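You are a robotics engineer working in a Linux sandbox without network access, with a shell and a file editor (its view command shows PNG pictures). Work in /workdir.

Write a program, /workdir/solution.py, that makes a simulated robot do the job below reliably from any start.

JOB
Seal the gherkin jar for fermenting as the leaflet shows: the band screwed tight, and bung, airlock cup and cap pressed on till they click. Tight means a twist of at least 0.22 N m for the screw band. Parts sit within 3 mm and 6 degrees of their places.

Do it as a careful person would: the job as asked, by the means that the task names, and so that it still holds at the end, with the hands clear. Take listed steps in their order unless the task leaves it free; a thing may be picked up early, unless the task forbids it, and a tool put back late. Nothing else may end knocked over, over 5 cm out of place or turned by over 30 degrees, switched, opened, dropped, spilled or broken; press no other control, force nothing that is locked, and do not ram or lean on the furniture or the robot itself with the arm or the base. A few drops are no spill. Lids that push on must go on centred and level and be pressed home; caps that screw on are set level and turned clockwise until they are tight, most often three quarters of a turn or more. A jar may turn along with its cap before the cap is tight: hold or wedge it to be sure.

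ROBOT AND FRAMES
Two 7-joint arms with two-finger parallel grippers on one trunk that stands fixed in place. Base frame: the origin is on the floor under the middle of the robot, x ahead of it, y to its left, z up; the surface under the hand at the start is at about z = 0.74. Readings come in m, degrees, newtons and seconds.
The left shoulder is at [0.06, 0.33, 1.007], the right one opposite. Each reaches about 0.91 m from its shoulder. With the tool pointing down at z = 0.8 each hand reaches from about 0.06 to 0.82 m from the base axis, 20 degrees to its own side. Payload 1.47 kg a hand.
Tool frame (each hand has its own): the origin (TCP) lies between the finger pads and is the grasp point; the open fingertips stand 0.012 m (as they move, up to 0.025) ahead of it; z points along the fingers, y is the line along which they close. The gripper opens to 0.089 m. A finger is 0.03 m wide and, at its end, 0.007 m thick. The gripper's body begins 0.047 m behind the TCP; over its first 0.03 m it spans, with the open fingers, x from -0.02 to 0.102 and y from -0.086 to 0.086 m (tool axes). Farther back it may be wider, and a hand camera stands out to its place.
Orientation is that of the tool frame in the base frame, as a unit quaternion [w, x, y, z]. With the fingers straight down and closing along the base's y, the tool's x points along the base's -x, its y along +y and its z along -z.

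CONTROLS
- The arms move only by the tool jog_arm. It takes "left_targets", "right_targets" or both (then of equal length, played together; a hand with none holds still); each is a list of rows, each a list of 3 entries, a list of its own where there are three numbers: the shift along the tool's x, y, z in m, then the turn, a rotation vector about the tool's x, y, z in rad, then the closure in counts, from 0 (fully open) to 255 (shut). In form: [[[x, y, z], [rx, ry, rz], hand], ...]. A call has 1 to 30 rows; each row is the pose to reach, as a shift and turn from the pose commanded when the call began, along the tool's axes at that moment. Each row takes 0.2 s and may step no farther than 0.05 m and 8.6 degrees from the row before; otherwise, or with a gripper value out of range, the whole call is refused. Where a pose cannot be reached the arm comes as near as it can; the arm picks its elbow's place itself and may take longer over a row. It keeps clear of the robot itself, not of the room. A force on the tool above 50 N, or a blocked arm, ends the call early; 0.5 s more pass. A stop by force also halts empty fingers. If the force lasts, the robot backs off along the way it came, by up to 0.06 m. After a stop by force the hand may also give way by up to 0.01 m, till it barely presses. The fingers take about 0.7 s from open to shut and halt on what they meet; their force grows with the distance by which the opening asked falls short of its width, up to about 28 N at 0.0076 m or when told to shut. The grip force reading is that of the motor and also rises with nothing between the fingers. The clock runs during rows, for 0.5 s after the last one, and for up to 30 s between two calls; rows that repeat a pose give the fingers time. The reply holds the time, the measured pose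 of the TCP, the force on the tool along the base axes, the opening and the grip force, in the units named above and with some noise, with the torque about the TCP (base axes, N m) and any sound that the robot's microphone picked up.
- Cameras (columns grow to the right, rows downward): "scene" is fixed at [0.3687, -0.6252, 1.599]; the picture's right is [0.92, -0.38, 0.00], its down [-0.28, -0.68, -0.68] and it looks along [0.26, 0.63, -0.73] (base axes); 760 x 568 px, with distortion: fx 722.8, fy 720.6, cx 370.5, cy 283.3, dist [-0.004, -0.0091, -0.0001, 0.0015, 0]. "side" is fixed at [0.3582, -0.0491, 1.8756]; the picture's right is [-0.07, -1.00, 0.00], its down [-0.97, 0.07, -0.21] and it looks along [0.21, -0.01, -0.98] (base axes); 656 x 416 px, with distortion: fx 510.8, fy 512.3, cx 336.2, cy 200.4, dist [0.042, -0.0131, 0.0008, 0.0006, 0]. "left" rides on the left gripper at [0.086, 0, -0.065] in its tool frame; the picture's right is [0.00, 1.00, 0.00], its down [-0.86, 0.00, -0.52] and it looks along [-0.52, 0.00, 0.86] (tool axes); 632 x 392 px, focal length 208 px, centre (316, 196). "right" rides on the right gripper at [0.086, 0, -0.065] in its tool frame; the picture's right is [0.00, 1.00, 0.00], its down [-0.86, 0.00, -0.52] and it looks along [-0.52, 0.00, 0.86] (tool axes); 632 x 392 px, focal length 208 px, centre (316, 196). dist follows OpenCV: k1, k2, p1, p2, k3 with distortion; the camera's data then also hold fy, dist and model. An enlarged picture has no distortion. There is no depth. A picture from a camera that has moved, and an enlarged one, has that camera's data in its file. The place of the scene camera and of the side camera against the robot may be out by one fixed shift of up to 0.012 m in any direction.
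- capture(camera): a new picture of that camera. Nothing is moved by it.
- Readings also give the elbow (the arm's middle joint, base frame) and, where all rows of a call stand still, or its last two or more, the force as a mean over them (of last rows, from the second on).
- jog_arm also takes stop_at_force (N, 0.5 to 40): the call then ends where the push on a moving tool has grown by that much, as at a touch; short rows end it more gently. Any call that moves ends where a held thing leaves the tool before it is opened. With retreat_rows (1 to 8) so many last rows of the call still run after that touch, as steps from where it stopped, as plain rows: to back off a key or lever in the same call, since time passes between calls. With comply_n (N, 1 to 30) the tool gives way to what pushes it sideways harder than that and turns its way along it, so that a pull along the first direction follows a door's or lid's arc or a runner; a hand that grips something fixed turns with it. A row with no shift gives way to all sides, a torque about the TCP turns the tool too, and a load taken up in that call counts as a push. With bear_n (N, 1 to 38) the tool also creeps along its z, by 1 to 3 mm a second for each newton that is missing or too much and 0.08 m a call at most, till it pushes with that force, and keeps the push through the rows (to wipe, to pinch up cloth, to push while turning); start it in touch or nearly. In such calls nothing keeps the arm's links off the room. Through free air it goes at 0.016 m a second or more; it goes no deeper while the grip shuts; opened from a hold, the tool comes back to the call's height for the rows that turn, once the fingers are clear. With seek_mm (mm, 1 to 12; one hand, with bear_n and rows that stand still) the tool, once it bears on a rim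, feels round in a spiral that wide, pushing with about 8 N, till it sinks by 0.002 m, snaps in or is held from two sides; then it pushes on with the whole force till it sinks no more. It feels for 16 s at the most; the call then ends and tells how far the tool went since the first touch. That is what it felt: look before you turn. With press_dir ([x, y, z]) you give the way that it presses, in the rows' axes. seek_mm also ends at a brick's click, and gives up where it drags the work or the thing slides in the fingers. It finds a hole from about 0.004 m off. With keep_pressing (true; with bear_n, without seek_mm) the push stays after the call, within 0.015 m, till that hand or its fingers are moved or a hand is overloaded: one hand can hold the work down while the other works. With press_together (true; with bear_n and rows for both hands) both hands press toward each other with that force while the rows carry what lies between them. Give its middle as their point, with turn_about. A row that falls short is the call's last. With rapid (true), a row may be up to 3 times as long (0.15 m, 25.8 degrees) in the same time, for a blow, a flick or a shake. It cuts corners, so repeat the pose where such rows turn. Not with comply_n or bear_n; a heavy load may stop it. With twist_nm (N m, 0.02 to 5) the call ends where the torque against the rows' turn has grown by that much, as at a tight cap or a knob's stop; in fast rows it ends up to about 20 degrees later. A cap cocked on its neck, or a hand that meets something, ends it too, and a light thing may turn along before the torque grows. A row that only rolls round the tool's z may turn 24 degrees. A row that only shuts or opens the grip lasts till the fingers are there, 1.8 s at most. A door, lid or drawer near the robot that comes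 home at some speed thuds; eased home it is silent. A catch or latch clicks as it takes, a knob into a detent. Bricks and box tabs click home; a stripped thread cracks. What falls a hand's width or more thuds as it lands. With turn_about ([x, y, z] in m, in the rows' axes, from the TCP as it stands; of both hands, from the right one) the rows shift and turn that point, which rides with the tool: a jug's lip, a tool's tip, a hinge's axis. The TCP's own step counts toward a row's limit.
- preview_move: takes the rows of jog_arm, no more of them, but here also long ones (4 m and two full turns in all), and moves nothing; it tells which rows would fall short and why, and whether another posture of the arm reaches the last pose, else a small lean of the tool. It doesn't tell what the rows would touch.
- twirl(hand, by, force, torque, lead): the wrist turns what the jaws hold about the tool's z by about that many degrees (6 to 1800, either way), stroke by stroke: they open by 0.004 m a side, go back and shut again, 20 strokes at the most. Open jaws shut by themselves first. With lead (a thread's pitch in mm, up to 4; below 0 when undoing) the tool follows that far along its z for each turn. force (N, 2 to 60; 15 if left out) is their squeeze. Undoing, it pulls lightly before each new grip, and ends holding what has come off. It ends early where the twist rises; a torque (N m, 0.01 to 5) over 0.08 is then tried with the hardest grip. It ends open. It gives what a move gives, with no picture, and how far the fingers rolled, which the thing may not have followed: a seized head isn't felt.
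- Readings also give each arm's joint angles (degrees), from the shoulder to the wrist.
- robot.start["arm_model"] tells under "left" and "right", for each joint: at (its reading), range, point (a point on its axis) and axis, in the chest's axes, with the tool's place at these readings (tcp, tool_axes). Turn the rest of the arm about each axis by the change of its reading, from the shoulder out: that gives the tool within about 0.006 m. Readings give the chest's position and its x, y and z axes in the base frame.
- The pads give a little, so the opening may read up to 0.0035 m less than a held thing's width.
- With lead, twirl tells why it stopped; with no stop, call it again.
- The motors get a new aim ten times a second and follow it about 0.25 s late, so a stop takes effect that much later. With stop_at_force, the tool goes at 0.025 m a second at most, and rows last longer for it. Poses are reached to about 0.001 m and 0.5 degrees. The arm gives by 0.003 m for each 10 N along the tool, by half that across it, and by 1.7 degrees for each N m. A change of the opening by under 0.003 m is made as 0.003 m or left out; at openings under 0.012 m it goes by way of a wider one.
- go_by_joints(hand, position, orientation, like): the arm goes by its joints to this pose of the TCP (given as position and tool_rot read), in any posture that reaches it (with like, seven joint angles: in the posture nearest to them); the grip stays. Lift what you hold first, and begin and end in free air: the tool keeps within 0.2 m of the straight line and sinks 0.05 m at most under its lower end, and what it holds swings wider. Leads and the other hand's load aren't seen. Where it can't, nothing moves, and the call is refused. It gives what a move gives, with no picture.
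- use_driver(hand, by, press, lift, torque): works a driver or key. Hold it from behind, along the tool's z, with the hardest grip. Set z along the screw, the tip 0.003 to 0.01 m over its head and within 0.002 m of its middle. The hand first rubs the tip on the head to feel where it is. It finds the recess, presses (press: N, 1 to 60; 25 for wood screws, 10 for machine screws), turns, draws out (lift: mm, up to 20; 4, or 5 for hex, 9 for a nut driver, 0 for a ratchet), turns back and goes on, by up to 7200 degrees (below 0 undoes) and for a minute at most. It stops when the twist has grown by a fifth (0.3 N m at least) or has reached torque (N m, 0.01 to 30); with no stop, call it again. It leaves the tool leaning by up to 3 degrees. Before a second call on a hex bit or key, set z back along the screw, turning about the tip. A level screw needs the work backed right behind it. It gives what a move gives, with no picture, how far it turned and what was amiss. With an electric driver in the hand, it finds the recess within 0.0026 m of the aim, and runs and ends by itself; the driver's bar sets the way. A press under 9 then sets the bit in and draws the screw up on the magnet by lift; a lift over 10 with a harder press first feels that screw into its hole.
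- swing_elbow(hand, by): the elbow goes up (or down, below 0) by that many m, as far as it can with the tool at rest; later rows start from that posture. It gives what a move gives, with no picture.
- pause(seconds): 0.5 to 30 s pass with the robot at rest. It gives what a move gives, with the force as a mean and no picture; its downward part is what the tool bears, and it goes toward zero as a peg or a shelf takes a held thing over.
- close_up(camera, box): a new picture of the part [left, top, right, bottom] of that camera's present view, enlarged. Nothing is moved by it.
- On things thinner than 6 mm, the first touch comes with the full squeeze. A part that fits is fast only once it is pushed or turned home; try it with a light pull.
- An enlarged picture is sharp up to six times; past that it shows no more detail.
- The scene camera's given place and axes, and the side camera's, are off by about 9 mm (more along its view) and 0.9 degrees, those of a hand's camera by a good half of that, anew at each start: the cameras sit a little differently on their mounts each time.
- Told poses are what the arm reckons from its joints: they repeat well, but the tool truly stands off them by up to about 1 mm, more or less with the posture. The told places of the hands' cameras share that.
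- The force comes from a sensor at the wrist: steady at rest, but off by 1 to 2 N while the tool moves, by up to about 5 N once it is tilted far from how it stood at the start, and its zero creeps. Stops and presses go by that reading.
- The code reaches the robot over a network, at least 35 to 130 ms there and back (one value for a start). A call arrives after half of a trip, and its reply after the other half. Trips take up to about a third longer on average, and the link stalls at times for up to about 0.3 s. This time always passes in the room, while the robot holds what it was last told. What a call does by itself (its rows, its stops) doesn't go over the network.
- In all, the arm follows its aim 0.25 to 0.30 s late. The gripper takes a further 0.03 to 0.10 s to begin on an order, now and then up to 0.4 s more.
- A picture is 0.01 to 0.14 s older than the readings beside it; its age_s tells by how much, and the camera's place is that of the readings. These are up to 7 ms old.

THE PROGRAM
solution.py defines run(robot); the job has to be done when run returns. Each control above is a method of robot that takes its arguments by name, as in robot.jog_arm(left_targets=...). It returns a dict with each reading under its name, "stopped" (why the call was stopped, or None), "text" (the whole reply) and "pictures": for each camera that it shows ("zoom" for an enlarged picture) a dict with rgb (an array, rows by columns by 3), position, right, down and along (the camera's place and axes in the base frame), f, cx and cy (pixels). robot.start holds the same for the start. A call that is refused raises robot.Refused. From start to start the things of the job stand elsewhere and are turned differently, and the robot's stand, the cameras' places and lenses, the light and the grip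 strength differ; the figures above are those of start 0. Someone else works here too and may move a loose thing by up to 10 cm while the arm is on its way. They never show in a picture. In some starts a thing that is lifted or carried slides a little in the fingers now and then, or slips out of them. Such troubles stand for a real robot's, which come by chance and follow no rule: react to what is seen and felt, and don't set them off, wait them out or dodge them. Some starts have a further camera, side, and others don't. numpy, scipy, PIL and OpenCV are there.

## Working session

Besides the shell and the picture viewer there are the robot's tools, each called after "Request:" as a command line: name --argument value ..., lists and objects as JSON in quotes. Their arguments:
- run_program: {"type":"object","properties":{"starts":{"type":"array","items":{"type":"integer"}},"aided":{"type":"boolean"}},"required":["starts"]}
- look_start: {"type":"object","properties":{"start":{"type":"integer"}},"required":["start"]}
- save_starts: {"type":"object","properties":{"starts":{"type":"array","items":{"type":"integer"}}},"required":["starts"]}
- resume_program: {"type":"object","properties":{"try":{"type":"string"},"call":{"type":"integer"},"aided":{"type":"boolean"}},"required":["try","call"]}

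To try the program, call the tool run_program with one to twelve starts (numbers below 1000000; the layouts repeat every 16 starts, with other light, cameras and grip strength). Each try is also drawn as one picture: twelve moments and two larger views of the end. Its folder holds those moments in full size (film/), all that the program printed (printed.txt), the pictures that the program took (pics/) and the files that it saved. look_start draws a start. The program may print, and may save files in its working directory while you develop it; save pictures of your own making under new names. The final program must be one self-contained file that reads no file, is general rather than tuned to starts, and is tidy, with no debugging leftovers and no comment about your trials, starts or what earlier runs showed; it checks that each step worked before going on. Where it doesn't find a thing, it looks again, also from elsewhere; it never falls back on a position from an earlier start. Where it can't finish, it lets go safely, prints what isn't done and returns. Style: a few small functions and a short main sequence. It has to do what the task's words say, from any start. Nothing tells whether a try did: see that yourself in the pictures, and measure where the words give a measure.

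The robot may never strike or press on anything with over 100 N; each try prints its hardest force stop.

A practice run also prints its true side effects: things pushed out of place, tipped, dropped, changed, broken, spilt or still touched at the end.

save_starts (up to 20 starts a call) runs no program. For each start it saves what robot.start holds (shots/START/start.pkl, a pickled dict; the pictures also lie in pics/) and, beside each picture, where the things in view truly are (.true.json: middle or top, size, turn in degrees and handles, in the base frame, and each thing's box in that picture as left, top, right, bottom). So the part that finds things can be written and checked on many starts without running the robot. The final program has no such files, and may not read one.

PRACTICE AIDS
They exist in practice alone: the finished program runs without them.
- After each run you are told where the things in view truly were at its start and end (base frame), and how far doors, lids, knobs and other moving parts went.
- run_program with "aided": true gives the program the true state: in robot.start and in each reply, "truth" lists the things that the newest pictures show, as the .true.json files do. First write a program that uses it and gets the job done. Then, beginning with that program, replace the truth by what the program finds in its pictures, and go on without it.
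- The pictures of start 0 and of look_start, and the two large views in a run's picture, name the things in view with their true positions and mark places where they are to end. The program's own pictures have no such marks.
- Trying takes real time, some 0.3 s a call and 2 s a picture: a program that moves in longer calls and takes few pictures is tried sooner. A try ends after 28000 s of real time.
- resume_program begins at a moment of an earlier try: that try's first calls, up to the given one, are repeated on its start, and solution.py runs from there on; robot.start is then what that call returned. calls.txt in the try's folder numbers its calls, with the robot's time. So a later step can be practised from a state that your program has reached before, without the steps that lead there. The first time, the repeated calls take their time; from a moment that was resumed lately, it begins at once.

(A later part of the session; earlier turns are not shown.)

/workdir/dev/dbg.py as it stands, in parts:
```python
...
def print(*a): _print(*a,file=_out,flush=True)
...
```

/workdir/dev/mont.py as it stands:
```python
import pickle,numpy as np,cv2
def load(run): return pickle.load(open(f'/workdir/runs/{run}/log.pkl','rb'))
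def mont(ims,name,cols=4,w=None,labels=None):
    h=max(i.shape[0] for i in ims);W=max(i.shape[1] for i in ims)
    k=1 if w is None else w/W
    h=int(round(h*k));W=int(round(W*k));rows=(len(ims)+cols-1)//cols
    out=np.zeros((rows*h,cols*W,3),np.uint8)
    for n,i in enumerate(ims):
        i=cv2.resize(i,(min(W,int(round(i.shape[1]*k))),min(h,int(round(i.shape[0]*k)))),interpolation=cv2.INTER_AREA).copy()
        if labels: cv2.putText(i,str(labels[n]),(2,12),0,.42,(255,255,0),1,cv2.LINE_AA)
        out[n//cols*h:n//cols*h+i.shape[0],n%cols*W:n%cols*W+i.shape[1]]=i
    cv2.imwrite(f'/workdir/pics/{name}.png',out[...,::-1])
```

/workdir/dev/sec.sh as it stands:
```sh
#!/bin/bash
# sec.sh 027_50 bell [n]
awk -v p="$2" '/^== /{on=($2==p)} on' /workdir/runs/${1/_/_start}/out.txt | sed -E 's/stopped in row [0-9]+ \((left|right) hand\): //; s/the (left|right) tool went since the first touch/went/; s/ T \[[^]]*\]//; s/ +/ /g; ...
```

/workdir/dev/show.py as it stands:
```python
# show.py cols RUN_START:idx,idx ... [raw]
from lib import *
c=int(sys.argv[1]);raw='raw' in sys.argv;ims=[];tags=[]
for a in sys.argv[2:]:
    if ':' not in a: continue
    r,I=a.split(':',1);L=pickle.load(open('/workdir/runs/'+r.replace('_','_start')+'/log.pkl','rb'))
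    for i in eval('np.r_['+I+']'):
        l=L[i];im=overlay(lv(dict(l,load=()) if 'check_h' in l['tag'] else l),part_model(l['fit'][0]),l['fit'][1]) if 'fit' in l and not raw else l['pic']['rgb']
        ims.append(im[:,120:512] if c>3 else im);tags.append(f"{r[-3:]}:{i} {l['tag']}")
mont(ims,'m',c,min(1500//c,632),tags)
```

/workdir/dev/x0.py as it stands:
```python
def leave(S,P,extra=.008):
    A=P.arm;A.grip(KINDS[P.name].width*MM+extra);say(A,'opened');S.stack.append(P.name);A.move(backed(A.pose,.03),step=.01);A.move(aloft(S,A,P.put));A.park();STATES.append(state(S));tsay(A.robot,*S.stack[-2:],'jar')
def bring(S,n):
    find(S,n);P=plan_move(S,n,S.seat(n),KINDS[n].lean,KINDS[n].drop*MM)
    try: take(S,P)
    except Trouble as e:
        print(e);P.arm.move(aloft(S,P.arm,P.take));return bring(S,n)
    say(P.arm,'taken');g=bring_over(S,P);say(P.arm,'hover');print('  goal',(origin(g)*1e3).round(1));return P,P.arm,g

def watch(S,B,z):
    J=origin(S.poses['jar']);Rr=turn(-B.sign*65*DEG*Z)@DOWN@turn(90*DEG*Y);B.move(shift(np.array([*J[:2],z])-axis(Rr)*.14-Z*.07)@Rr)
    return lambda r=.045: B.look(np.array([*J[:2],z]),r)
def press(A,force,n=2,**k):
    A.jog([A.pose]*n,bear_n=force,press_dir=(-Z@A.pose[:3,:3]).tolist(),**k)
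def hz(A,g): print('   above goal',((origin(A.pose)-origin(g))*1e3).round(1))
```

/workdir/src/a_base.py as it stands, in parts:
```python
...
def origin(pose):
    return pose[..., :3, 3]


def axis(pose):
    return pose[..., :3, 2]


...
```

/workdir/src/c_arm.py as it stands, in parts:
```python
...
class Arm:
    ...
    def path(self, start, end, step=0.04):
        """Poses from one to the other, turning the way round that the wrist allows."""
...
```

View /workdir/pics/m.png

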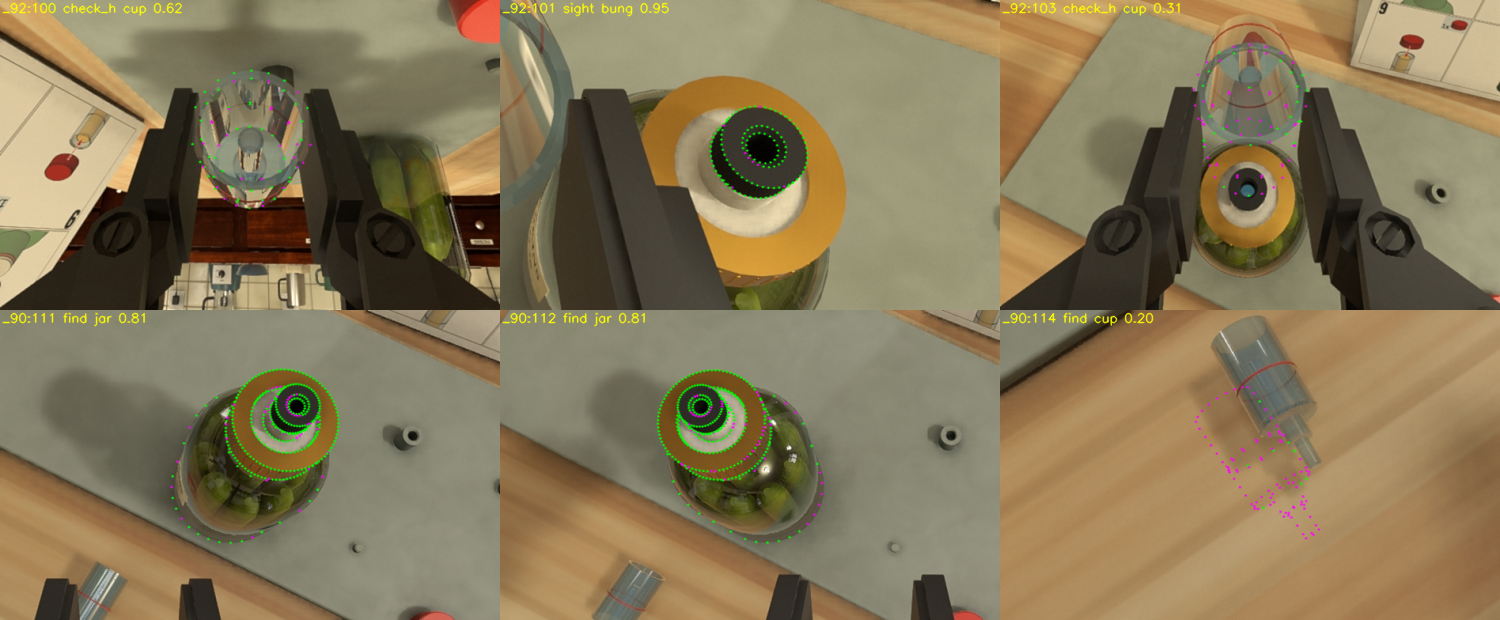

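```bash
cd /workdir && python - <<'E'
import sys;sys.path.insert(0,'dev')
from lib import *
L=pickle.load(open('runs/034_start92/log.pkl','rb'))
for i in (100,101,102,103): print(origin(L[i]['hand']),axis(L[i]['hand']),L[i]['gap'])
E
grep " \(69[89]\|70[0-9]\|71[0-9]\)\." runs/034_start92/calls.txt | tr '\n' ';'; python dev/show.py 3 034_92:102 034_90:110,109 raw
```

```text
[ 0.7295 -0.3164  0.8212] [ 0.0745  0.4829 -0.8725] 0.0335
[ 0.5563 -0.0017  1.0466] [ 0.8209  0.2976 -0.4873] 0.0335
[ 0.6178 -0.1709  1.0488] [ 0.8196  0.3023 -0.4867] 0.0335
[ 0.6298 -0.0707  1.0491] [ 0.82    0.3017 -0.4863] 0.0335
471 699.3 s jog_arm;472 700.7 s jog_arm;473 700.7 s close_up;474 707.2 s jog_arm;475 707.4 s preview_move;476 709.6 s jog_arm;477 709.6 s close_up;478 711.6 s jog_arm;479 711.7 s close_up;480 713.7 s jog_arm;481 714.0 s close_up;482 714.2 s capture;483 714.3 s capture;484 715.3 s jog_arm;
```

View /workdir/pics/m.png

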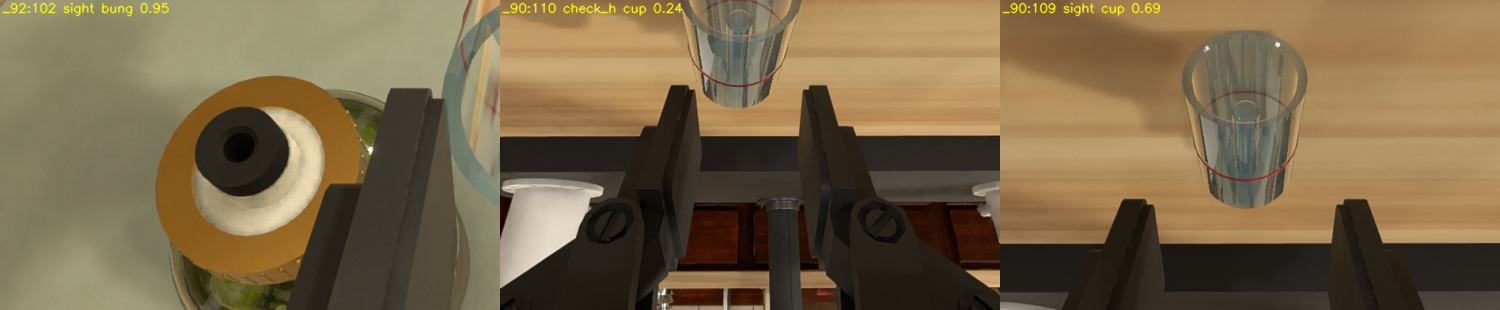

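```bash
cd /workdir && for s in 88 80 82 85; do echo "-- $s"; grep "POSTURE\|^== \|fell\|refused" runs/034_start$s/out.txt | sed -E 's/ +/ /g; s/POSTURE //; s/ state.*//' | cut -c1-80 | tr '\n' ';' ; echo; done; dev/sec.sh 034_88 weight 60 | tail -38 | cut -c1-140
```

```text
-- 88
== weight; 197 l [ 175 -63 -101 52 114 -95 -150] 1.133 [0.58 0.16 0.97];weight: the left arm fell short; 202 l [ 88 -43 -63 107 142 -95 -152] 1.2361 [0.35 0.43 1.08]; 209 l [ 175 -81 -91 93 99 -89 -131] 1.052 [0.44 0.04 0.81]; 212 l [ 175 -79 -84 91 101 -94 -132] 1.0659 [0.44 0.04 0.86]; 215 l [ 87 -43 -62 108 142 -95 -150] 1.2371 [0.35 0.43 1.08]; 222 l [ 176 -86 -86 93 94 -93 -131] 1.033 [0.44 0.03 0.81]; 224 l [ 175 -80 -84 92 100 -95 -131] 1.0649 [0.44 0.04 0.87]; 227 l [ 87 -43 -63 107 142 -94 -151] 1.2381 [0.35 0.43 1.08]; 235 l [ 176 -83 -89 93 97 -90 -130] 1.0442 [0.44 0.03 0.81]; 237 l [ 175 -70 -93 91 110 -86 -134] 1.1062 [0.44 0.04 0.87]; 241 l [ 88 -43 -63 107 142 -95 -151] 1.2391 [0.35 0.43 1.08];weight: go_by_joints was refused (it found no way there; nothing moved);== weight; 276 l [ -7 -34 -9 128 -5 85 -14] 1.2791 [0.35 0.43 1.08];== weight; 380 l [ -32 -101 -19 167 -7 75 -19] 0.9989 [0.21 0.46 1.06];== weight; 388 l [-40 -20 24 162 14 34 -8] 1.2981 [0.35 0.43 0.83];== seal;== lid;== band; 714 r [ 169 -81 -119 128 -17 -78 -61] 1.0281 [0.52 0.07 0.89]; 793 r [ 160 -75 -103 140 -5 -78 -70] 1.07 [0.5 0.05 0.98]; 797 r [ 88 -43 -63 107 143 -95 -151] 1.237 [ 0.35 -0.43 1.08]; 802 r [ -6 -34 -10 128 -5 85 -13] 1.279 [ 0.35 -0.43 1.08];== bung;== cup;== bell;== cap;
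-- 80
== weight;== seal; 246 l [ 149 -16 -126 126 -42 10 26] 1.281 [0.6 0.08 0.94]; 251 l [ 135 -13 -110 124 -31 16 17] 1.288 [0.6 0.07 0.98]; 253 l [ 169 -37 -122 76 -31 84 17] 1.2249 [0.59 0.06 1.01]; 292 l [ 76 -42 -54 138 -50 34 23] 1.2461 [0.52 0.19 1.06];== lid; 312 l [ 162 -57 -132 68 -41 72 19] 1.1379 [0.71 0.22 0.84]; 356 l [ 72 -38 -52 139 -45 32 20] 1.257 [0.52 0.19 1.06];== band; 375 l [ 141 -52 -132 81 -40 65 24] 1.1599 [0.69 0.41 0.82]; 377 l [ 133 -53 -132 80 -41 66 17] 1.157 [0.67 0.49 0.82]; 379 l [ 140 -52 -132 81 -40 65 24] 1.162 [0.69 0.41 0.82]; 399 l [ 114 42 -149 128 20 90 -42] 1.256 [0.35 0.43 1.08];== band; 501 r [ 163 -77 -123 136 -19 -85 -58] 1.044 [0.52 0. 0.89]; 507 r [ 165 -88 -113 118 -18 -70 -68] 0.9939 [0.59 0.05 0.89]; 580 r [ 151 -75 -102 149 -5 -83 -71] 1.0712 [ 0.49 -0.02 0.98]; 584 r [ 87 -43 -63 107 143 -94 -151] 1.2381 [ 0.35 -0.43 1.08]; 589 r [ -6 -34 -9 129 -5 85 -13] 1.2791 [ 0.35 -0.43 1.08];== bung;== cup;== bell;== cap;
-- 82
== weight;== seal;== lid;== band; 447 r [ 163 -76 -124 137 -19 -86 -56] 1.052 [ 0.52 -0.01 0.89]; 453 r [ 164 -87 -115 120 -18 -72 -66] 1.0021 [0.59 0.04 0.89]; 528 r [ 149 -76 -102 150 -5 -83 -72] 1.0652 [ 0.49 -0.03 0.98]; 532 r [ 88 -43 -63 107 142 -95 -152] 1.238 [ 0.35 -0.43 1.08]; 538 r [ -5 -34 -10 128 -6 85 -13] 1.278 [ 0.35 -0.43 1.08];== bung;== cup; 713 r [ -92 43 116 106 142 -95 -152] 1.237 [ 0.35 -0.43 1.08]; 720 r [ -5 -34 -10 128 -5 85 -13] 1.2791 [ 0.35 -0.43 1.08];== bell;== cap; 952 l [-106 28 151 131 -38 39 38] 1.2881 [0.44 0.03 1.11]; 960 l [-130 54 139 126 -32 98 18] 1.212 [0.35 0.43 1.08];
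-- 85
== weight;== seal;== lid;== band; 475 l [ 164 -78 -122 134 -18 -83 -58] 1.0411 [ 0.52 -0.01 0.89]; 482 l [ 168 -87 -114 115 -17 -69 -65] 1.0021 [ 0.6 -0.07 0.89]; 554 l [ 152 -76 -102 146 -5 -81 -72] 1.067 [0.5 0. 0.98]; 558 l [ 88 -44 -63 107 142 -95 -151] 1.2361 [0.35 0.43 1.08]; 564 l [ -5 -34 -10 128 -5 85 -13] 1.2788 [0.35 0.43 1.08];== bung;== cup;== bell;== cap;
 #39 find jar [586.6 130.4 830.5] d [-0.9 1.3 1.5] tilt 0.3 da 0.3 sh 0.65
 #41 find weight [526.9 393.9 749.1] d [ 6.8 -4.2 -11.9] tilt 51.5 da 4.2 sh 0.08
weight: go_by_joints was refused (it found no way there; nothing moved)
258 grip<_g left 0.0 l [ 349.9 429. 1080.4] F [ 0.4 -0.4 -0.1] gap 0.0175 0.1 ['heard: thud']
 #43 find jar [586.7 130.3 829.4] d [ 0.1 -0.1 -1.1] tilt 0.2 da 0.1 sh 0.68
 #45 inspect weight [576.8 129.5 913.1] d [-0.8 0.8 2.8] tilt 23.9 da 4.6 sh 0.46
 flipped weight 22 38 0.56
== weight state 1 t 265.5
PLAN weight ((0, 10), 0.0) None
PASS weight None
PLAN weight ((0, -70, 70),) None
 POSTURE 276 l [ -7 -34 -9 128 -5 85 -14] 1.2791 [0.35 0.43 1.08]
PLAN weight ((180, 110, 250),) right pitch 180 w 39 hold [ 0. 0. 11.3] to [ 0.46 -0.07 0.76] lean/twist [(17, 71), (0, -3)]
 #47 sight weight [585.8 128.4 898.1] d [ 6.3 -4.2 -7.3] tilt 157.3 da 10.4 sh 0.67
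295 touch<close_on left 3.2 r [577.9 121.8 922.3] F [-0.7 -0.8 -0.5] gap 0.0499 0.4 ['touch']
 TRUE [('weight', [0.35, 0.429, 0.751], -145.0, 0), ('jar', [0.586, 0.129, 0.829], -163.0, 0)]
weight: the fingers met something on their way to the weight
 #49 find jar [588.1 129. 830.6] d [ 1.6 -1.2 1.6] tilt 0.3 da 0.3 sh 0.67
 #51 find weight [581.5 130.9 904.8] d [-4.3 2.5 6.7] tilt 160.9 da 9.5 sh 0.54
== weight state 2 t 313.6
PLAN weight ((0, 10), 0.0) None
PASS weight None
PLAN weight ((0, -70, 70),) None
PLAN weight ((180, 110, 250),) right pitch 180 w 39 hold [ 0. 0. 11.3] to [ 0.46 -0.07 0.76] lean/twist [(19, 71), (0, -3)]
 #53 sight weight [581.5 124.9 896.9] d [ 0. -6. -7.9] tilt 167.0 da 6.1 sh 0.68
336 touch<close_on left 4.4 r [578.5 120.2 923.5] F [-0.4 0.3 0.4] gap 0.0499 0.4 ['touch']
 TRUE [('weight', [0.35, 0.429, 0.751], -145.0, 0), ('jar', [0.586, 0.129, 0.829], -163.0, 0)]
weight: the fingers met something on their way to the weight
 #55 find jar [588.4 129.1 829.5] d [ 0.8 -0. 0.5] tilt 0.2 da 0.2 sh 0.65
 #57 find weight [579.5 129.9 903.8] d [-2. 5.1 7. ] tilt 170.5 da 5.0 sh 0.53
 POSTURE 380 l [ -32 -101 -19 167 -7 75 -19] 0.9989 [0.21 0.46 1.06]
 #65 inspect weight [353. 428.3 750.9] d [-0. 0.2 0.1] tilt 3.0 da 1.6 sh 0.61
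== weight state 3 t 382.0
PLAN weight ((0, 10), 0.0) left pitch 0 w 14 hold [ 0. -0. 42.3] to [0.59 0.13 0.88] lean/twist [(3, 1), (0, 1)]
 POSTURE 388 l [-40 -20 24 162 14 34 -8] 1.2981 [0.35 0.43 0.83]
 #67 sight weight [351.2 429.1 752.1] d [-1.8 0.9 1.2] tilt 0.7 da 2.4 sh 0.93
400 grip l [351.9 429.3 782.4] F [-0.1 0.1 -0.4] gap 0.0137 20.1 []
 #69 check_hold weight [-0.7 -0.1 30.3] d [-0.7 -0.1 -0.5] tilt 179.7 da 0.3 sh 0.95
```

```bash
cd /workdir; cat mk.sh; wc -l src/*.py; cat src/a_base.py src/b_vision.py
```

```text
#!/bin/bash
cd /workdir; cat src/*.py ${1:+dev/x0.py dev/$1.py} dev/dbg.py > solution.py; python -m pyflakes solution.py 2>/dev/null | grep -v redefinition
  216 src/a_base.py
  223 src/b_vision.py
  188 src/c_arm.py
  176 src/d_scene.py
  175 src/e_plan.py
  210 src/f_steps.py
  236 src/g_fit.py
 1424 total
"""Seal the gherkin jar: weight, seal, lid, band, bung, airlock cup, bell and cap, in that order.

Lengths are in metres unless a table says mm. A pose is a 4 x 4 matrix. Every part is round: its
frame has the origin in the middle of its underside and z along its axis, upward once fitted.
"""
import re
from collections import namedtuple
from contextlib import suppress
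from copy import copy
from dataclasses import dataclass, replace
from functools import cached_property, lru_cache
from itertools import combinations, islice, permutations, product

import cv2
import numpy as np
from scipy import ndimage
from scipy.spatial import cKDTree
from scipy.spatial.transform import Rotation

MM = 0.001
DEG = np.pi / 180
X, Y, Z = np.eye(3)
TABLE, BOARD = 0.740, 0.754

# Half cross-sections: (radius, height) in mm, counter-clockwise round the material.
PROFILES = {
    "jar": [(0, 0), (46, 0), (49, 4), (49, 95), (42.1, 115), (26.15, 125), (26.15, 150), (22, 150), (22, 124), (0, 124)],
    "weight": [(0, 0), (17.8, 0), (19.45, 1.9), (19.45, 9.55), (18.45, 11), (7, 11), (7, 22), (6, 23), (0, 23)],
    "seal": [(17.95, 0), (20.3, 0), (21.4, 1), (21.4, 7), (26, 7), (26, 10), (18.65, 10), (17.95, 9.15)],
    "lid": [(12, 0), (16.8, 0), (16.8, 6), (26, 6), (26, 9), (12, 9), (12, 20), (8.65, 20), (7.4, 18.8), (7.4, 6), (12, 6)],
    "band": [(27.5, 0), (29.8, 0), (29.8, 18), (19.4, 18), (19.4, 15.9), (27.5, 15.9)],
    "bung": [(4.3, 0), (6.4, 0), (7.1, 1), (7.1, 10), (11.5, 10), (11.5, 20), (5.85, 20), (4.3, 18.55)],
    "cup": [(0, 0), (4, 0), (4, 16), (7, 16), (7, 28), (16.9, 28), (16.9, 82), (14.3, 82), (14.3, 31), (0, 31)],
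    "fill line": [(16.9, 52), (17.25, 52), (17.25, 53.1), (16.9, 53.1)],
    "bell": [(9.4, 0), (11, 0), (11, 44.75), (10, 46), (0, 46), (0, 43), (8.4, 43), (8.4, 1)],
    "cap": [(17.5, 0), (20.15, 0), (20.15, 12.75), (19.2, 14), (0, 14), (0, 11), (17.5, 11)],
}

# Where the pads can take a part, first from above, then from below: its width there, the lowest and the highest
# place, and how far off its axis, in mm.
GRIPS = {
    "jar": [(57, 125, 150, 0)],
    "weight": [(14, 15, 22, 0), (38.9, 1, 10, 0)],
    "seal": [(9.5, 6, 10, 21.2), (5, 0, 6, 19)],
    "lid": [(24, 9, 20, 0), (52, 5.5, 9.5, 0)],
    "band": [(59.6, 4, 18, 0), (59.6, 0, 14, 0)],
    "bung": [(23, 10, 20, 0), (14.2, 0, 10, 0)],
    "cup": [(33.7, 30, 80, 0), (33.7, 29, 70, 0), (14, 16, 28, 0)],
    "bell": [(22, 10, 36, 0), (22, 0, 30, 0)],
    "cap": [(40.3, 0, 13, 0), (40.3, 0, 13, 0)],
}

# seat: height over the jar's foot once fitted. squeeze: how much less than its width the jaws are asked to
# open. drop: how far over its seat it is let go. proud: how far over its seat it may stand before it is
# pressed or screwed home. All in mm. lean: the most that the tool may lean while fitting it, in degrees.
Kind = namedtuple("Kind", "seat squeeze drop proud lean")
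KINDS = {
    "jar": Kind(0, 20, 0, 0, 90),
    "weight": Kind(124, 9, 0, 4, 10),
    "seal": Kind(143, 6, 4.5, 10, 40),
    "lid": Kind(147, 9, 0, 4, 30),
    "band": Kind(140, 9, 0, 10, 30),
    "bung": Kind(157, 7, 0, 9, 30),
    "cup": Kind(161, 9, 0, 10, 100),
    "bell": Kind(192, 9, 22.2, 4, 20),
    "cap": Kind(232, 9, 0, 8, 30),
}
PARTS = list(KINDS)[1:]
CLEAR = ("jar", "cup")


# ---------------------------------------------------------------- geometry

def norm(v):
    return np.linalg.norm(v, axis=-1)


def unit(v):
    return np.asarray(v) / (norm(v)[..., None] + 1e-12)


def angle(a, b):
    return np.arccos(np.clip(a @ b, -1, 1))


def shift(v):
    pose = np.eye(4)
    pose[:3, 3] = v
    return pose


def turn(vector, about=(0, 0, 0)):
    pose = np.eye(4)
    pose[:3, :3] = cv2.Rodrigues(np.asarray(vector, float))[0]
    pose[:3, 3] = about - pose[:3, :3] @ about
    return pose


def turn_vector(pose):
    return Rotation.from_matrix(pose[:3, :3]).as_rotvec()


def swing(a, b):
    """The shortest turn that takes direction a to direction b."""
    across = np.cross(a, b)
    return angle(a, b) * (unit(across) if norm(across) > 1e-9 else X)


def inverse(pose):
    return np.linalg.inv(pose)


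def apply(pose, points):
    return np.asarray(points) @ pose[:3, :3].T + pose[:3, 3]


def raised(pose, height):
    return shift(Z * height) @ pose


def origin(pose):
    return pose[..., :3, 3]


def axis(pose):
    return pose[..., :3, 2]


def tilt(pose):
    """Degrees between a pose's axis and straight up."""
    return angle(axis(pose), Z) / DEG


def lattice(xs, ys, zs):
    return np.stack(np.meshgrid(xs, ys, zs, indexing="ij"), -1).reshape(-1, 3)


def span(reach, step):
    return np.arange(-round(reach / step), round(reach / step) + 1) * step


# ---------------------------------------------------------------- shapes

def size(name):
    """Radius and height of a part."""
    return np.max(PROFILES[name], 0) * MM


def extent(name):
    """Radius of the ball that holds a part."""
    return np.hypot(*size(name) * [1, 0.5])


def middle(name, pose):
    return apply(pose, Z * size(name)[1] / 2)


def mouth(name, pose):
    return apply(pose, Z * size(name)[1])


def bounds(name, pose):
    """Low and high corner of the box that holds a part."""
    radius, height = size(name)
    half = abs(axis(pose)) * height / 2 + np.sqrt(np.maximum(1 - axis(pose) ** 2, 0)) * radius
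    return np.array([middle(name, pose) - half, middle(name, pose) + half])


def fingertip(gap):
    """How far the fingertips stand ahead of the TCP at this opening."""
    return np.interp(gap / MM, [0, 8, 17, 37, 47, 58, 72, 81, 89], [24.8, 25.2, 25.4, 24.5, 23.4, 21.6, 18.3, 15.4, 12]) * MM


def hand_boxes(gap):
    """The hand as boxes (low and high corner) in the tool frame: fingers, ribs, knuckles, links, body, camera."""
    g, t = gap / 2 / MM, fingertip(gap) / MM
    side = np.array([[(-15.5, g, t - 39), (15.5, g + 7.2, t)], [(-8, g + 7, t - 40), (8, g + 14, t - 11)],
                     [(-14, g + 3, t - 58), (14, g + 24, t - 39)], [(-14, g + 3, -85), (14, 47 + 0.9 * g, t - 56)]])
    mirrored = np.sort(side * [1, -1, 1], 1)
    rest = [[(-24, -50, -85), (26, 50, -46)], [(-40, -52, -165), (40, 52, -85)],
            [(-60, -19, -128), (-30, 19, -84)], [(70, -14, -102), (108, 14, -62)], [(40, -6, -140), (80, 6, -95)]]
    return np.concatenate([np.stack([side, mirrored], 1).reshape(-1, 2, 3), rest]) * MM


@lru_cache(None)
def hand_points(gap, coarse=1):
    """Points all over the hand (tool frame), and the room that each has to keep."""
    points, room = [], []
    for number, (low, high) in enumerate(hand_boxes(gap)):
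        spacing, margin = (4 * MM, 0) if number < 4 else (11 * MM, 6 * MM)
        grid = lattice(*[np.linspace(a, b, int((b - a) / spacing / coarse) + 2) for a, b in zip(low, high)])
        points.extend(grid[((grid == low) | (grid == high)).any(1)])
        room.extend([margin] * (len(points) - len(room)))
    return np.array(points), np.array(room)


@lru_cache(None)
def distance_map(name):
    """Signed distances to a part over its half cross-section, in cells of a quarter mm from 20 mm under it."""
    cells = np.zeros((760, 280), np.uint8)
    cv2.fillPoly(cells, [np.rint(np.add(PROFILES[name], [0, 20]) * 4).astype(np.int32)], 1)
    return (ndimage.distance_transform_edt(1 - cells) - ndimage.distance_transform_edt(cells)) * MM / 4


def part_distance(name, points):
    """How far points (part frame) are outside a part."""
    rows, columns = points[..., 2] * 4 / MM + 80.5, np.hypot(points[..., 0], points[..., 1]) * 4 / MM + 0.5
    row, column = np.clip(rows, 0, 759), np.minimum(columns, 279)
    return distance_map(name)[row.astype(int), column.astype(int)] + np.hypot(rows - row, columns - column) * MM / 4


def box_distance(points, low, high):
    beyond = np.maximum(np.subtract(low, points), points - high)
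    return norm(np.maximum(beyond, 0)) + np.minimum(beyond.max(-1), 0)


# ---------------------------------------------------------------- fitting outlines to pictures

CAMERA_MOUNT = shift([0.086, 0, -0.065]) @ turn(-31.12 * DEG * Y) @ turn(90 * DEG * Z)
FOCAL, FRAME = 207.7, np.array([632, 392])
DIRECTIONS = 12
SHIFTS, UPRIGHT = np.eye(6)[:3], np.eye(6)[[0, 1, 5]]


class View:
    """What a hand's camera sees from a pose of that hand. `load` lists boxes around what the hand holds."""

    def __init__(self, hand, mount, gap, load=()):
        self.hand, self.pose, self.gap, self.load = hand, hand @ mount, gap, load
        self.rgb, self.f, self.centre = None, FOCAL, FRAME / 2

    def from_hand(self):
        """The same view of what the hand holds, with the tool frame in place of the base frame."""
        view = copy(self)
        view.hand, view.pose, view.load = np.eye(4), inverse(self.hand) @ self.pose, ()
        return view

    def project(self, points):
        v = (points - origin(self.pose)) @ self.pose[:3, :3]
        return v[..., :2] / np.maximum(v[..., 2:], 0.005) * self.f + self.centre

    def scale(self, point):
        """Pixels per metre at that point."""
        return self.f / max((point - origin(self.pose)) @ axis(self.pose), 0.02)

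    def shows(self, points):
        """Which points lie in the picture and not behind the hand."""
        uv = self.project(points)
        seen = np.all((uv > 2) & (uv < FRAME - 3), -1)
        eye, local = apply(inverse(self.hand), origin(self.pose)), apply(inverse(self.hand), points)
        for low, high in (*hand_boxes(self.gap)[:10], *self.load):
            a, b = (low - eye) / (local - eye + 1e-12), (high - eye) / (local - eye + 1e-12)
            enter, leave = np.minimum(a, b).max(-1), np.maximum(a, b).min(-1)
            seen &= (enter > leave) | (enter > 1) | (leave < 0)
        return seen

    @cached_property
    def edges(self):
        """Edge points to a fraction of a pixel, their normals' angles and their strengths (0 to 1)."""
        gx, gy = (ndimage.gaussian_filter(self.rgb, (1.1, 1.1, 0), order) for order in ((0, 1, 0), (1, 0, 0)))
        a, b = (gx * gx - gy * gy).sum(2), 2 * (gx * gy).sum(2)
        power = np.sqrt(np.hypot(a, b))
        floor = max(1.5, 2.5 * np.percentile(power, 35))
        v, u = np.nonzero(power > floor)
        normal, here = np.arctan2(b[v, u], a[v, u]) / 2, power[v, u]
        du, dv = np.cos(normal), np.sin(normal)
        before, after = (ndimage.map_coordinates(power, [v + k * dv, u + k * du], order=1) for k in (-1, 1))
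        ridge = (here > before) & (here > after)
        step = 0.5 * (before - after) / np.minimum(before - 2 * here + after, -1e-6)
        return np.c_[u + step * du, v + step * dv][ridge], normal[ridge], np.minimum(here[ridge] / (2.5 * floor), 1)

    @cached_property
    def edge_tree(self):
        uv, normal, strength = self.edges
        return cKDTree(edge_keys(uv, normal, strength))

    def edge_maps(self, blur):
        """For each direction, a map that is near 1 within about `blur` pixels of such an edge."""
        uv, normal, strength = self.edges
        u, v = np.clip(np.rint(uv), 0, FRAME - 1).astype(int).T
        maps = np.zeros((DIRECTIONS, *FRAME[::-1]), np.float32)
        for k, (least, worth) in product(range(DIRECTIONS), ((0.55, 0.6), (0.99, 1))):
            chosen = (np.cos(2 * (normal - k * np.pi / DIRECTIONS)) > 0.82) & (strength > least)
            empty = np.ones(FRAME[::-1], np.uint8)
            empty[v[chosen], u[chosen]] = 0
            distance = cv2.distanceTransform(empty, cv2.DIST_L2, 3)
            maps[k] = np.maximum(maps[k], worth / (1 + (np.minimum(distance, 99) / blur) ** 2))
        return maps


def edge_keys(uv, normal, strength):
    return np.c_[uv, 4 * np.cos(2 * normal), 4 * np.sin(2 * normal), 3 * (1 - strength)]


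def outline(name, eye, spacing):
    """Points and tangents of the rims and contours of a part that face the eye (part frame)."""
    corners = np.array(PROFILES[name]) * MM
    sides = np.roll(corners, -1, 0) - corners
    normals = unit(sides)[:, ::-1] * [1, -1]
    far, bearing = np.hypot(*eye[:2]), np.arctan2(eye[1], eye[0])
    points, tangents = [], []
    for (r, z), side, normal, previous in zip(corners, sides, normals, np.roll(normals, 1, 0)):
        a = np.linspace(0, 2 * np.pi, int(2 * np.pi * r / spacing), endpoint=False)
        sight = np.c_[far * np.cos(a - bearing) - r, np.full(len(a), eye[2] - z)]
        front, back = sight @ normal > 0, sight @ previous > 0
        a = a[front != back if normal @ previous > 0.74 or name == "fill line" else front | back]
        points.append(np.c_[r * np.cos(a), r * np.sin(a), np.full(len(a), z)])
        tangents.append(np.c_[-np.sin(a), np.cos(a), 0 * a])
        grazing = (normal[0] * r - normal[1] * (eye[2] - z)) / (normal[0] * far + 1e-12)
        if abs(grazing) < 1 and normal[0] > 0:
            count = int(norm(side) * np.sqrt(1 - grazing ** 2) * far / norm(eye - Z * z) / spacing)
            steps = (np.arange(count)[:, None] + 0.5) / max(count, 1)
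            for a in bearing + np.arccos(grazing) * np.array([-1, 1]):
                plane = np.array([[np.cos(a), np.sin(a), 0], Z])
                points.append(((r, z) + steps * side) @ plane)
                tangents.append(np.tile(unit(side) @ plane, (count, 1)))
    return np.concatenate(points), np.concatenate(tangents)


def part_model(names, coarse=1):
    """A function that gives the edges that a view shows of these parts, fitted together, for a pose of the first."""
    places = {name: Z * (KINDS[name].seat - KINDS[names[0]].seat) * MM for name in names}
    if "cup" in places:
        places["fill line"] = places["cup"]

    def model(view, pose):
        eye, edges = apply(inverse(pose), origin(view.pose)), []
        for name, place in places.items():
            points, tangents = outline(name, eye - place, coarse * np.hypot(*size(name)) / (7 if name == "fill line" else 16))
            points += place
            rays = points + unit(eye - points) * np.geomspace(0.8 * MM, 2 * extent(name), 60)[:, None, None]
            seen = view.shows(apply(pose, points))
            for other in {name, *places.keys() - CLEAR}:
                seen &= part_distance(other, rays - places[other]).min(0) > -0.3 * MM
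            edges.append(np.array([apply(pose, points[seen]), tangents[seen] @ pose[:3, :3].T]))
        return np.concatenate(edges, 1)
    return model


def drawn(view, points, tangents):
    """Where edge points fall in a view, and the angles of their normals there."""
    uv = view.project(points)
    along = view.project(points + 1e-5 * tangents) - uv
    return uv, np.arctan2(along[:, 0], -along[:, 1])


def match(view, points, tangents):
    """For each point the normal, the offset along it to the nearest like edge, and how unlike that is."""
    uv, normal = drawn(view, points, tangents)
    distance, nearest = view.edge_tree.query(edge_keys(uv, normal, np.ones(len(uv))))
    normal = np.c_[np.cos(normal), np.sin(normal)]
    offset = ((view.edges[0][nearest] - uv) * normal).sum(1)
    return normal, offset, np.sqrt(np.maximum(distance ** 2 - offset ** 2, 0))


@dataclass
class Fit:
    pose: np.ndarray
    score: float  # edge points found, less a share of those looked for
    share: float  # of the edge points looked for, the share found


def refine(model, views, pose, free=np.eye(6), widths=(3, 2, 1.5, 1, 1, 0.7, 0.7)):
    """Pull a model onto the views' edges. `free` spans the allowed shifts and turns (base axes)."""
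    for width in widths:
        normal_matrix, pull, found, count = np.diag([1e6] * 3 + [1e3] * 3), np.zeros(6), 0, 0
        for view in views:
            points, tangents = model(view, pose)
            grain = max(1, 0.4 * MM * view.scale(origin(pose)))
            normal, offset, unlike = (value / grain for value in match(view, points, tangents))
            uv = view.project(points)
            slope = np.stack([((view.project(points + 1e-5 * e) - uv) * normal).sum(1) for e in (X, Y, Z)], 1) / 1e-5
            slope = np.c_[slope, np.cross(points - origin(pose), slope)]
            like = 1 / (1 + (unlike / (1.5 + width)) ** 4)
            weight = like / (1 + (offset / width) ** 2) ** 1.5
            normal_matrix += slope.T * weight @ slope
            pull += slope.T @ (weight * offset)
            found, count = found + (like / (1 + (offset / 1.3) ** 4)).sum(), count + len(points)
        step = free.T @ np.linalg.solve(free @ normal_matrix @ free.T, free @ pull)
        pose = shift(step[:3]) @ turn(step[3:], origin(pose)) @ pose
    return Fit(pose, found - 0.4 * count, found / max(count, 20))


def scan(model, views, poses, shifts, blur, keep):
    """Try each pose at each shift against the views' edges; the `keep` best poses, shifted."""
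    scores = np.zeros((len(poses), len(shifts)))
    for view in views:
        edge_maps = view.edge_maps(max(blur * view.scale(origin(poses[0])), 1.5)).ravel()
        moves = (shifts @ view.pose[:3, :3]).T.astype(np.float32)
        for pose, score in zip(poses, scores):
            points, tangents = model(view, pose)
            x, y, depth = apply(inverse(view.pose), points).T.astype(np.float32)[:, None].copy() + moves[..., None]
            u, v = (np.clip(k / depth * view.f + float(c + 0.5), 0, float(n - 1)).astype(np.int32)
                    for k, c, n in zip((x, y), view.centre, FRAME))
            layer = np.rint(drawn(view, points, tangents)[1] / np.pi * DIRECTIONS).astype(np.int32) % DIRECTIONS
            score += edge_maps[(layer * int(FRAME[1]) + v) * int(FRAME[0]) + u].sum(1) - 0.4 * len(points)
    return [shift(shifts[scores[k].argmax()]) @ poses[k] for k in np.argsort(-scores.max(1))[:keep]]


def sheet_model(length, width):
    """The model of a rectangle that lies about the origin in the x-y plane."""
    corners = np.array([[1, 1, 0], [-1, 1, 0], [-1, -1, 0], [1, -1, 0]]) * [length / 2, width / 2, 0]
    sides = np.roll(corners, -1, 0) - corners
    points = (corners + sides * np.linspace(0.02, 0.98, 20)[:, None, None]).reshape(-1, 3)
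    tangents = np.tile(unit(sides), (20, 1))

    def model(view, pose):
        seen = view.shows(apply(pose, points))
        return apply(pose, points[seen]), tangents[seen] @ pose[:3, :3].T
    return model


def fit_part(names, views, poses, shifts, keep=3, free=np.eye(6), blur=MM):
    starts = scan(part_model(names, 2), views, poses, shifts, blur, keep)
    return max((refine(part_model(names), views, pose, free) for pose in starts), key=lambda fit: fit.score)


def fit_near(names, views, pose, level=False):
    """Fit parts whose pose is known to a few mm; with `level`, their axis is known too."""
    step = 1.5 * MM / extent(names[0])
    tips = span(0 if level else 2 * step, step)
    poses = [turn(pose[:3, :3] @ tip, middle(names[0], pose)) @ pose for tip in lattice(tips, tips, [0])]
    shifts = lattice(span(0.006, MM), span(0.006, MM), span(0.009, MM))
    return fit_part(names, views, poses, shifts, free=SHIFTS if level else np.eye(6), blur=0.7 * MM)


def right_way_round(name, views, fit):
    """This fit of a loose part, or the one end over end if that is clearly better."""
    def merit(fit):
        # The bell's two ends have the same outline, so a visible end counts as open only on good evidence.
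        underside_shows = max(unit(middle(name, fit.pose) - origin(view.pose)) @ axis(fit.pose) for view in views) > 0.4
        return max(fit.score, 0) / (1.45 if name == "bell" and underside_shows else 1)

    if name == "jar":
        return fit
    other = fit_near([name], views, turn(np.pi * fit.pose[:3, 0], middle(name, fit.pose)) @ fit.pose)
    return other if merit(other) > 1.13 * merit(fit) else fit
```

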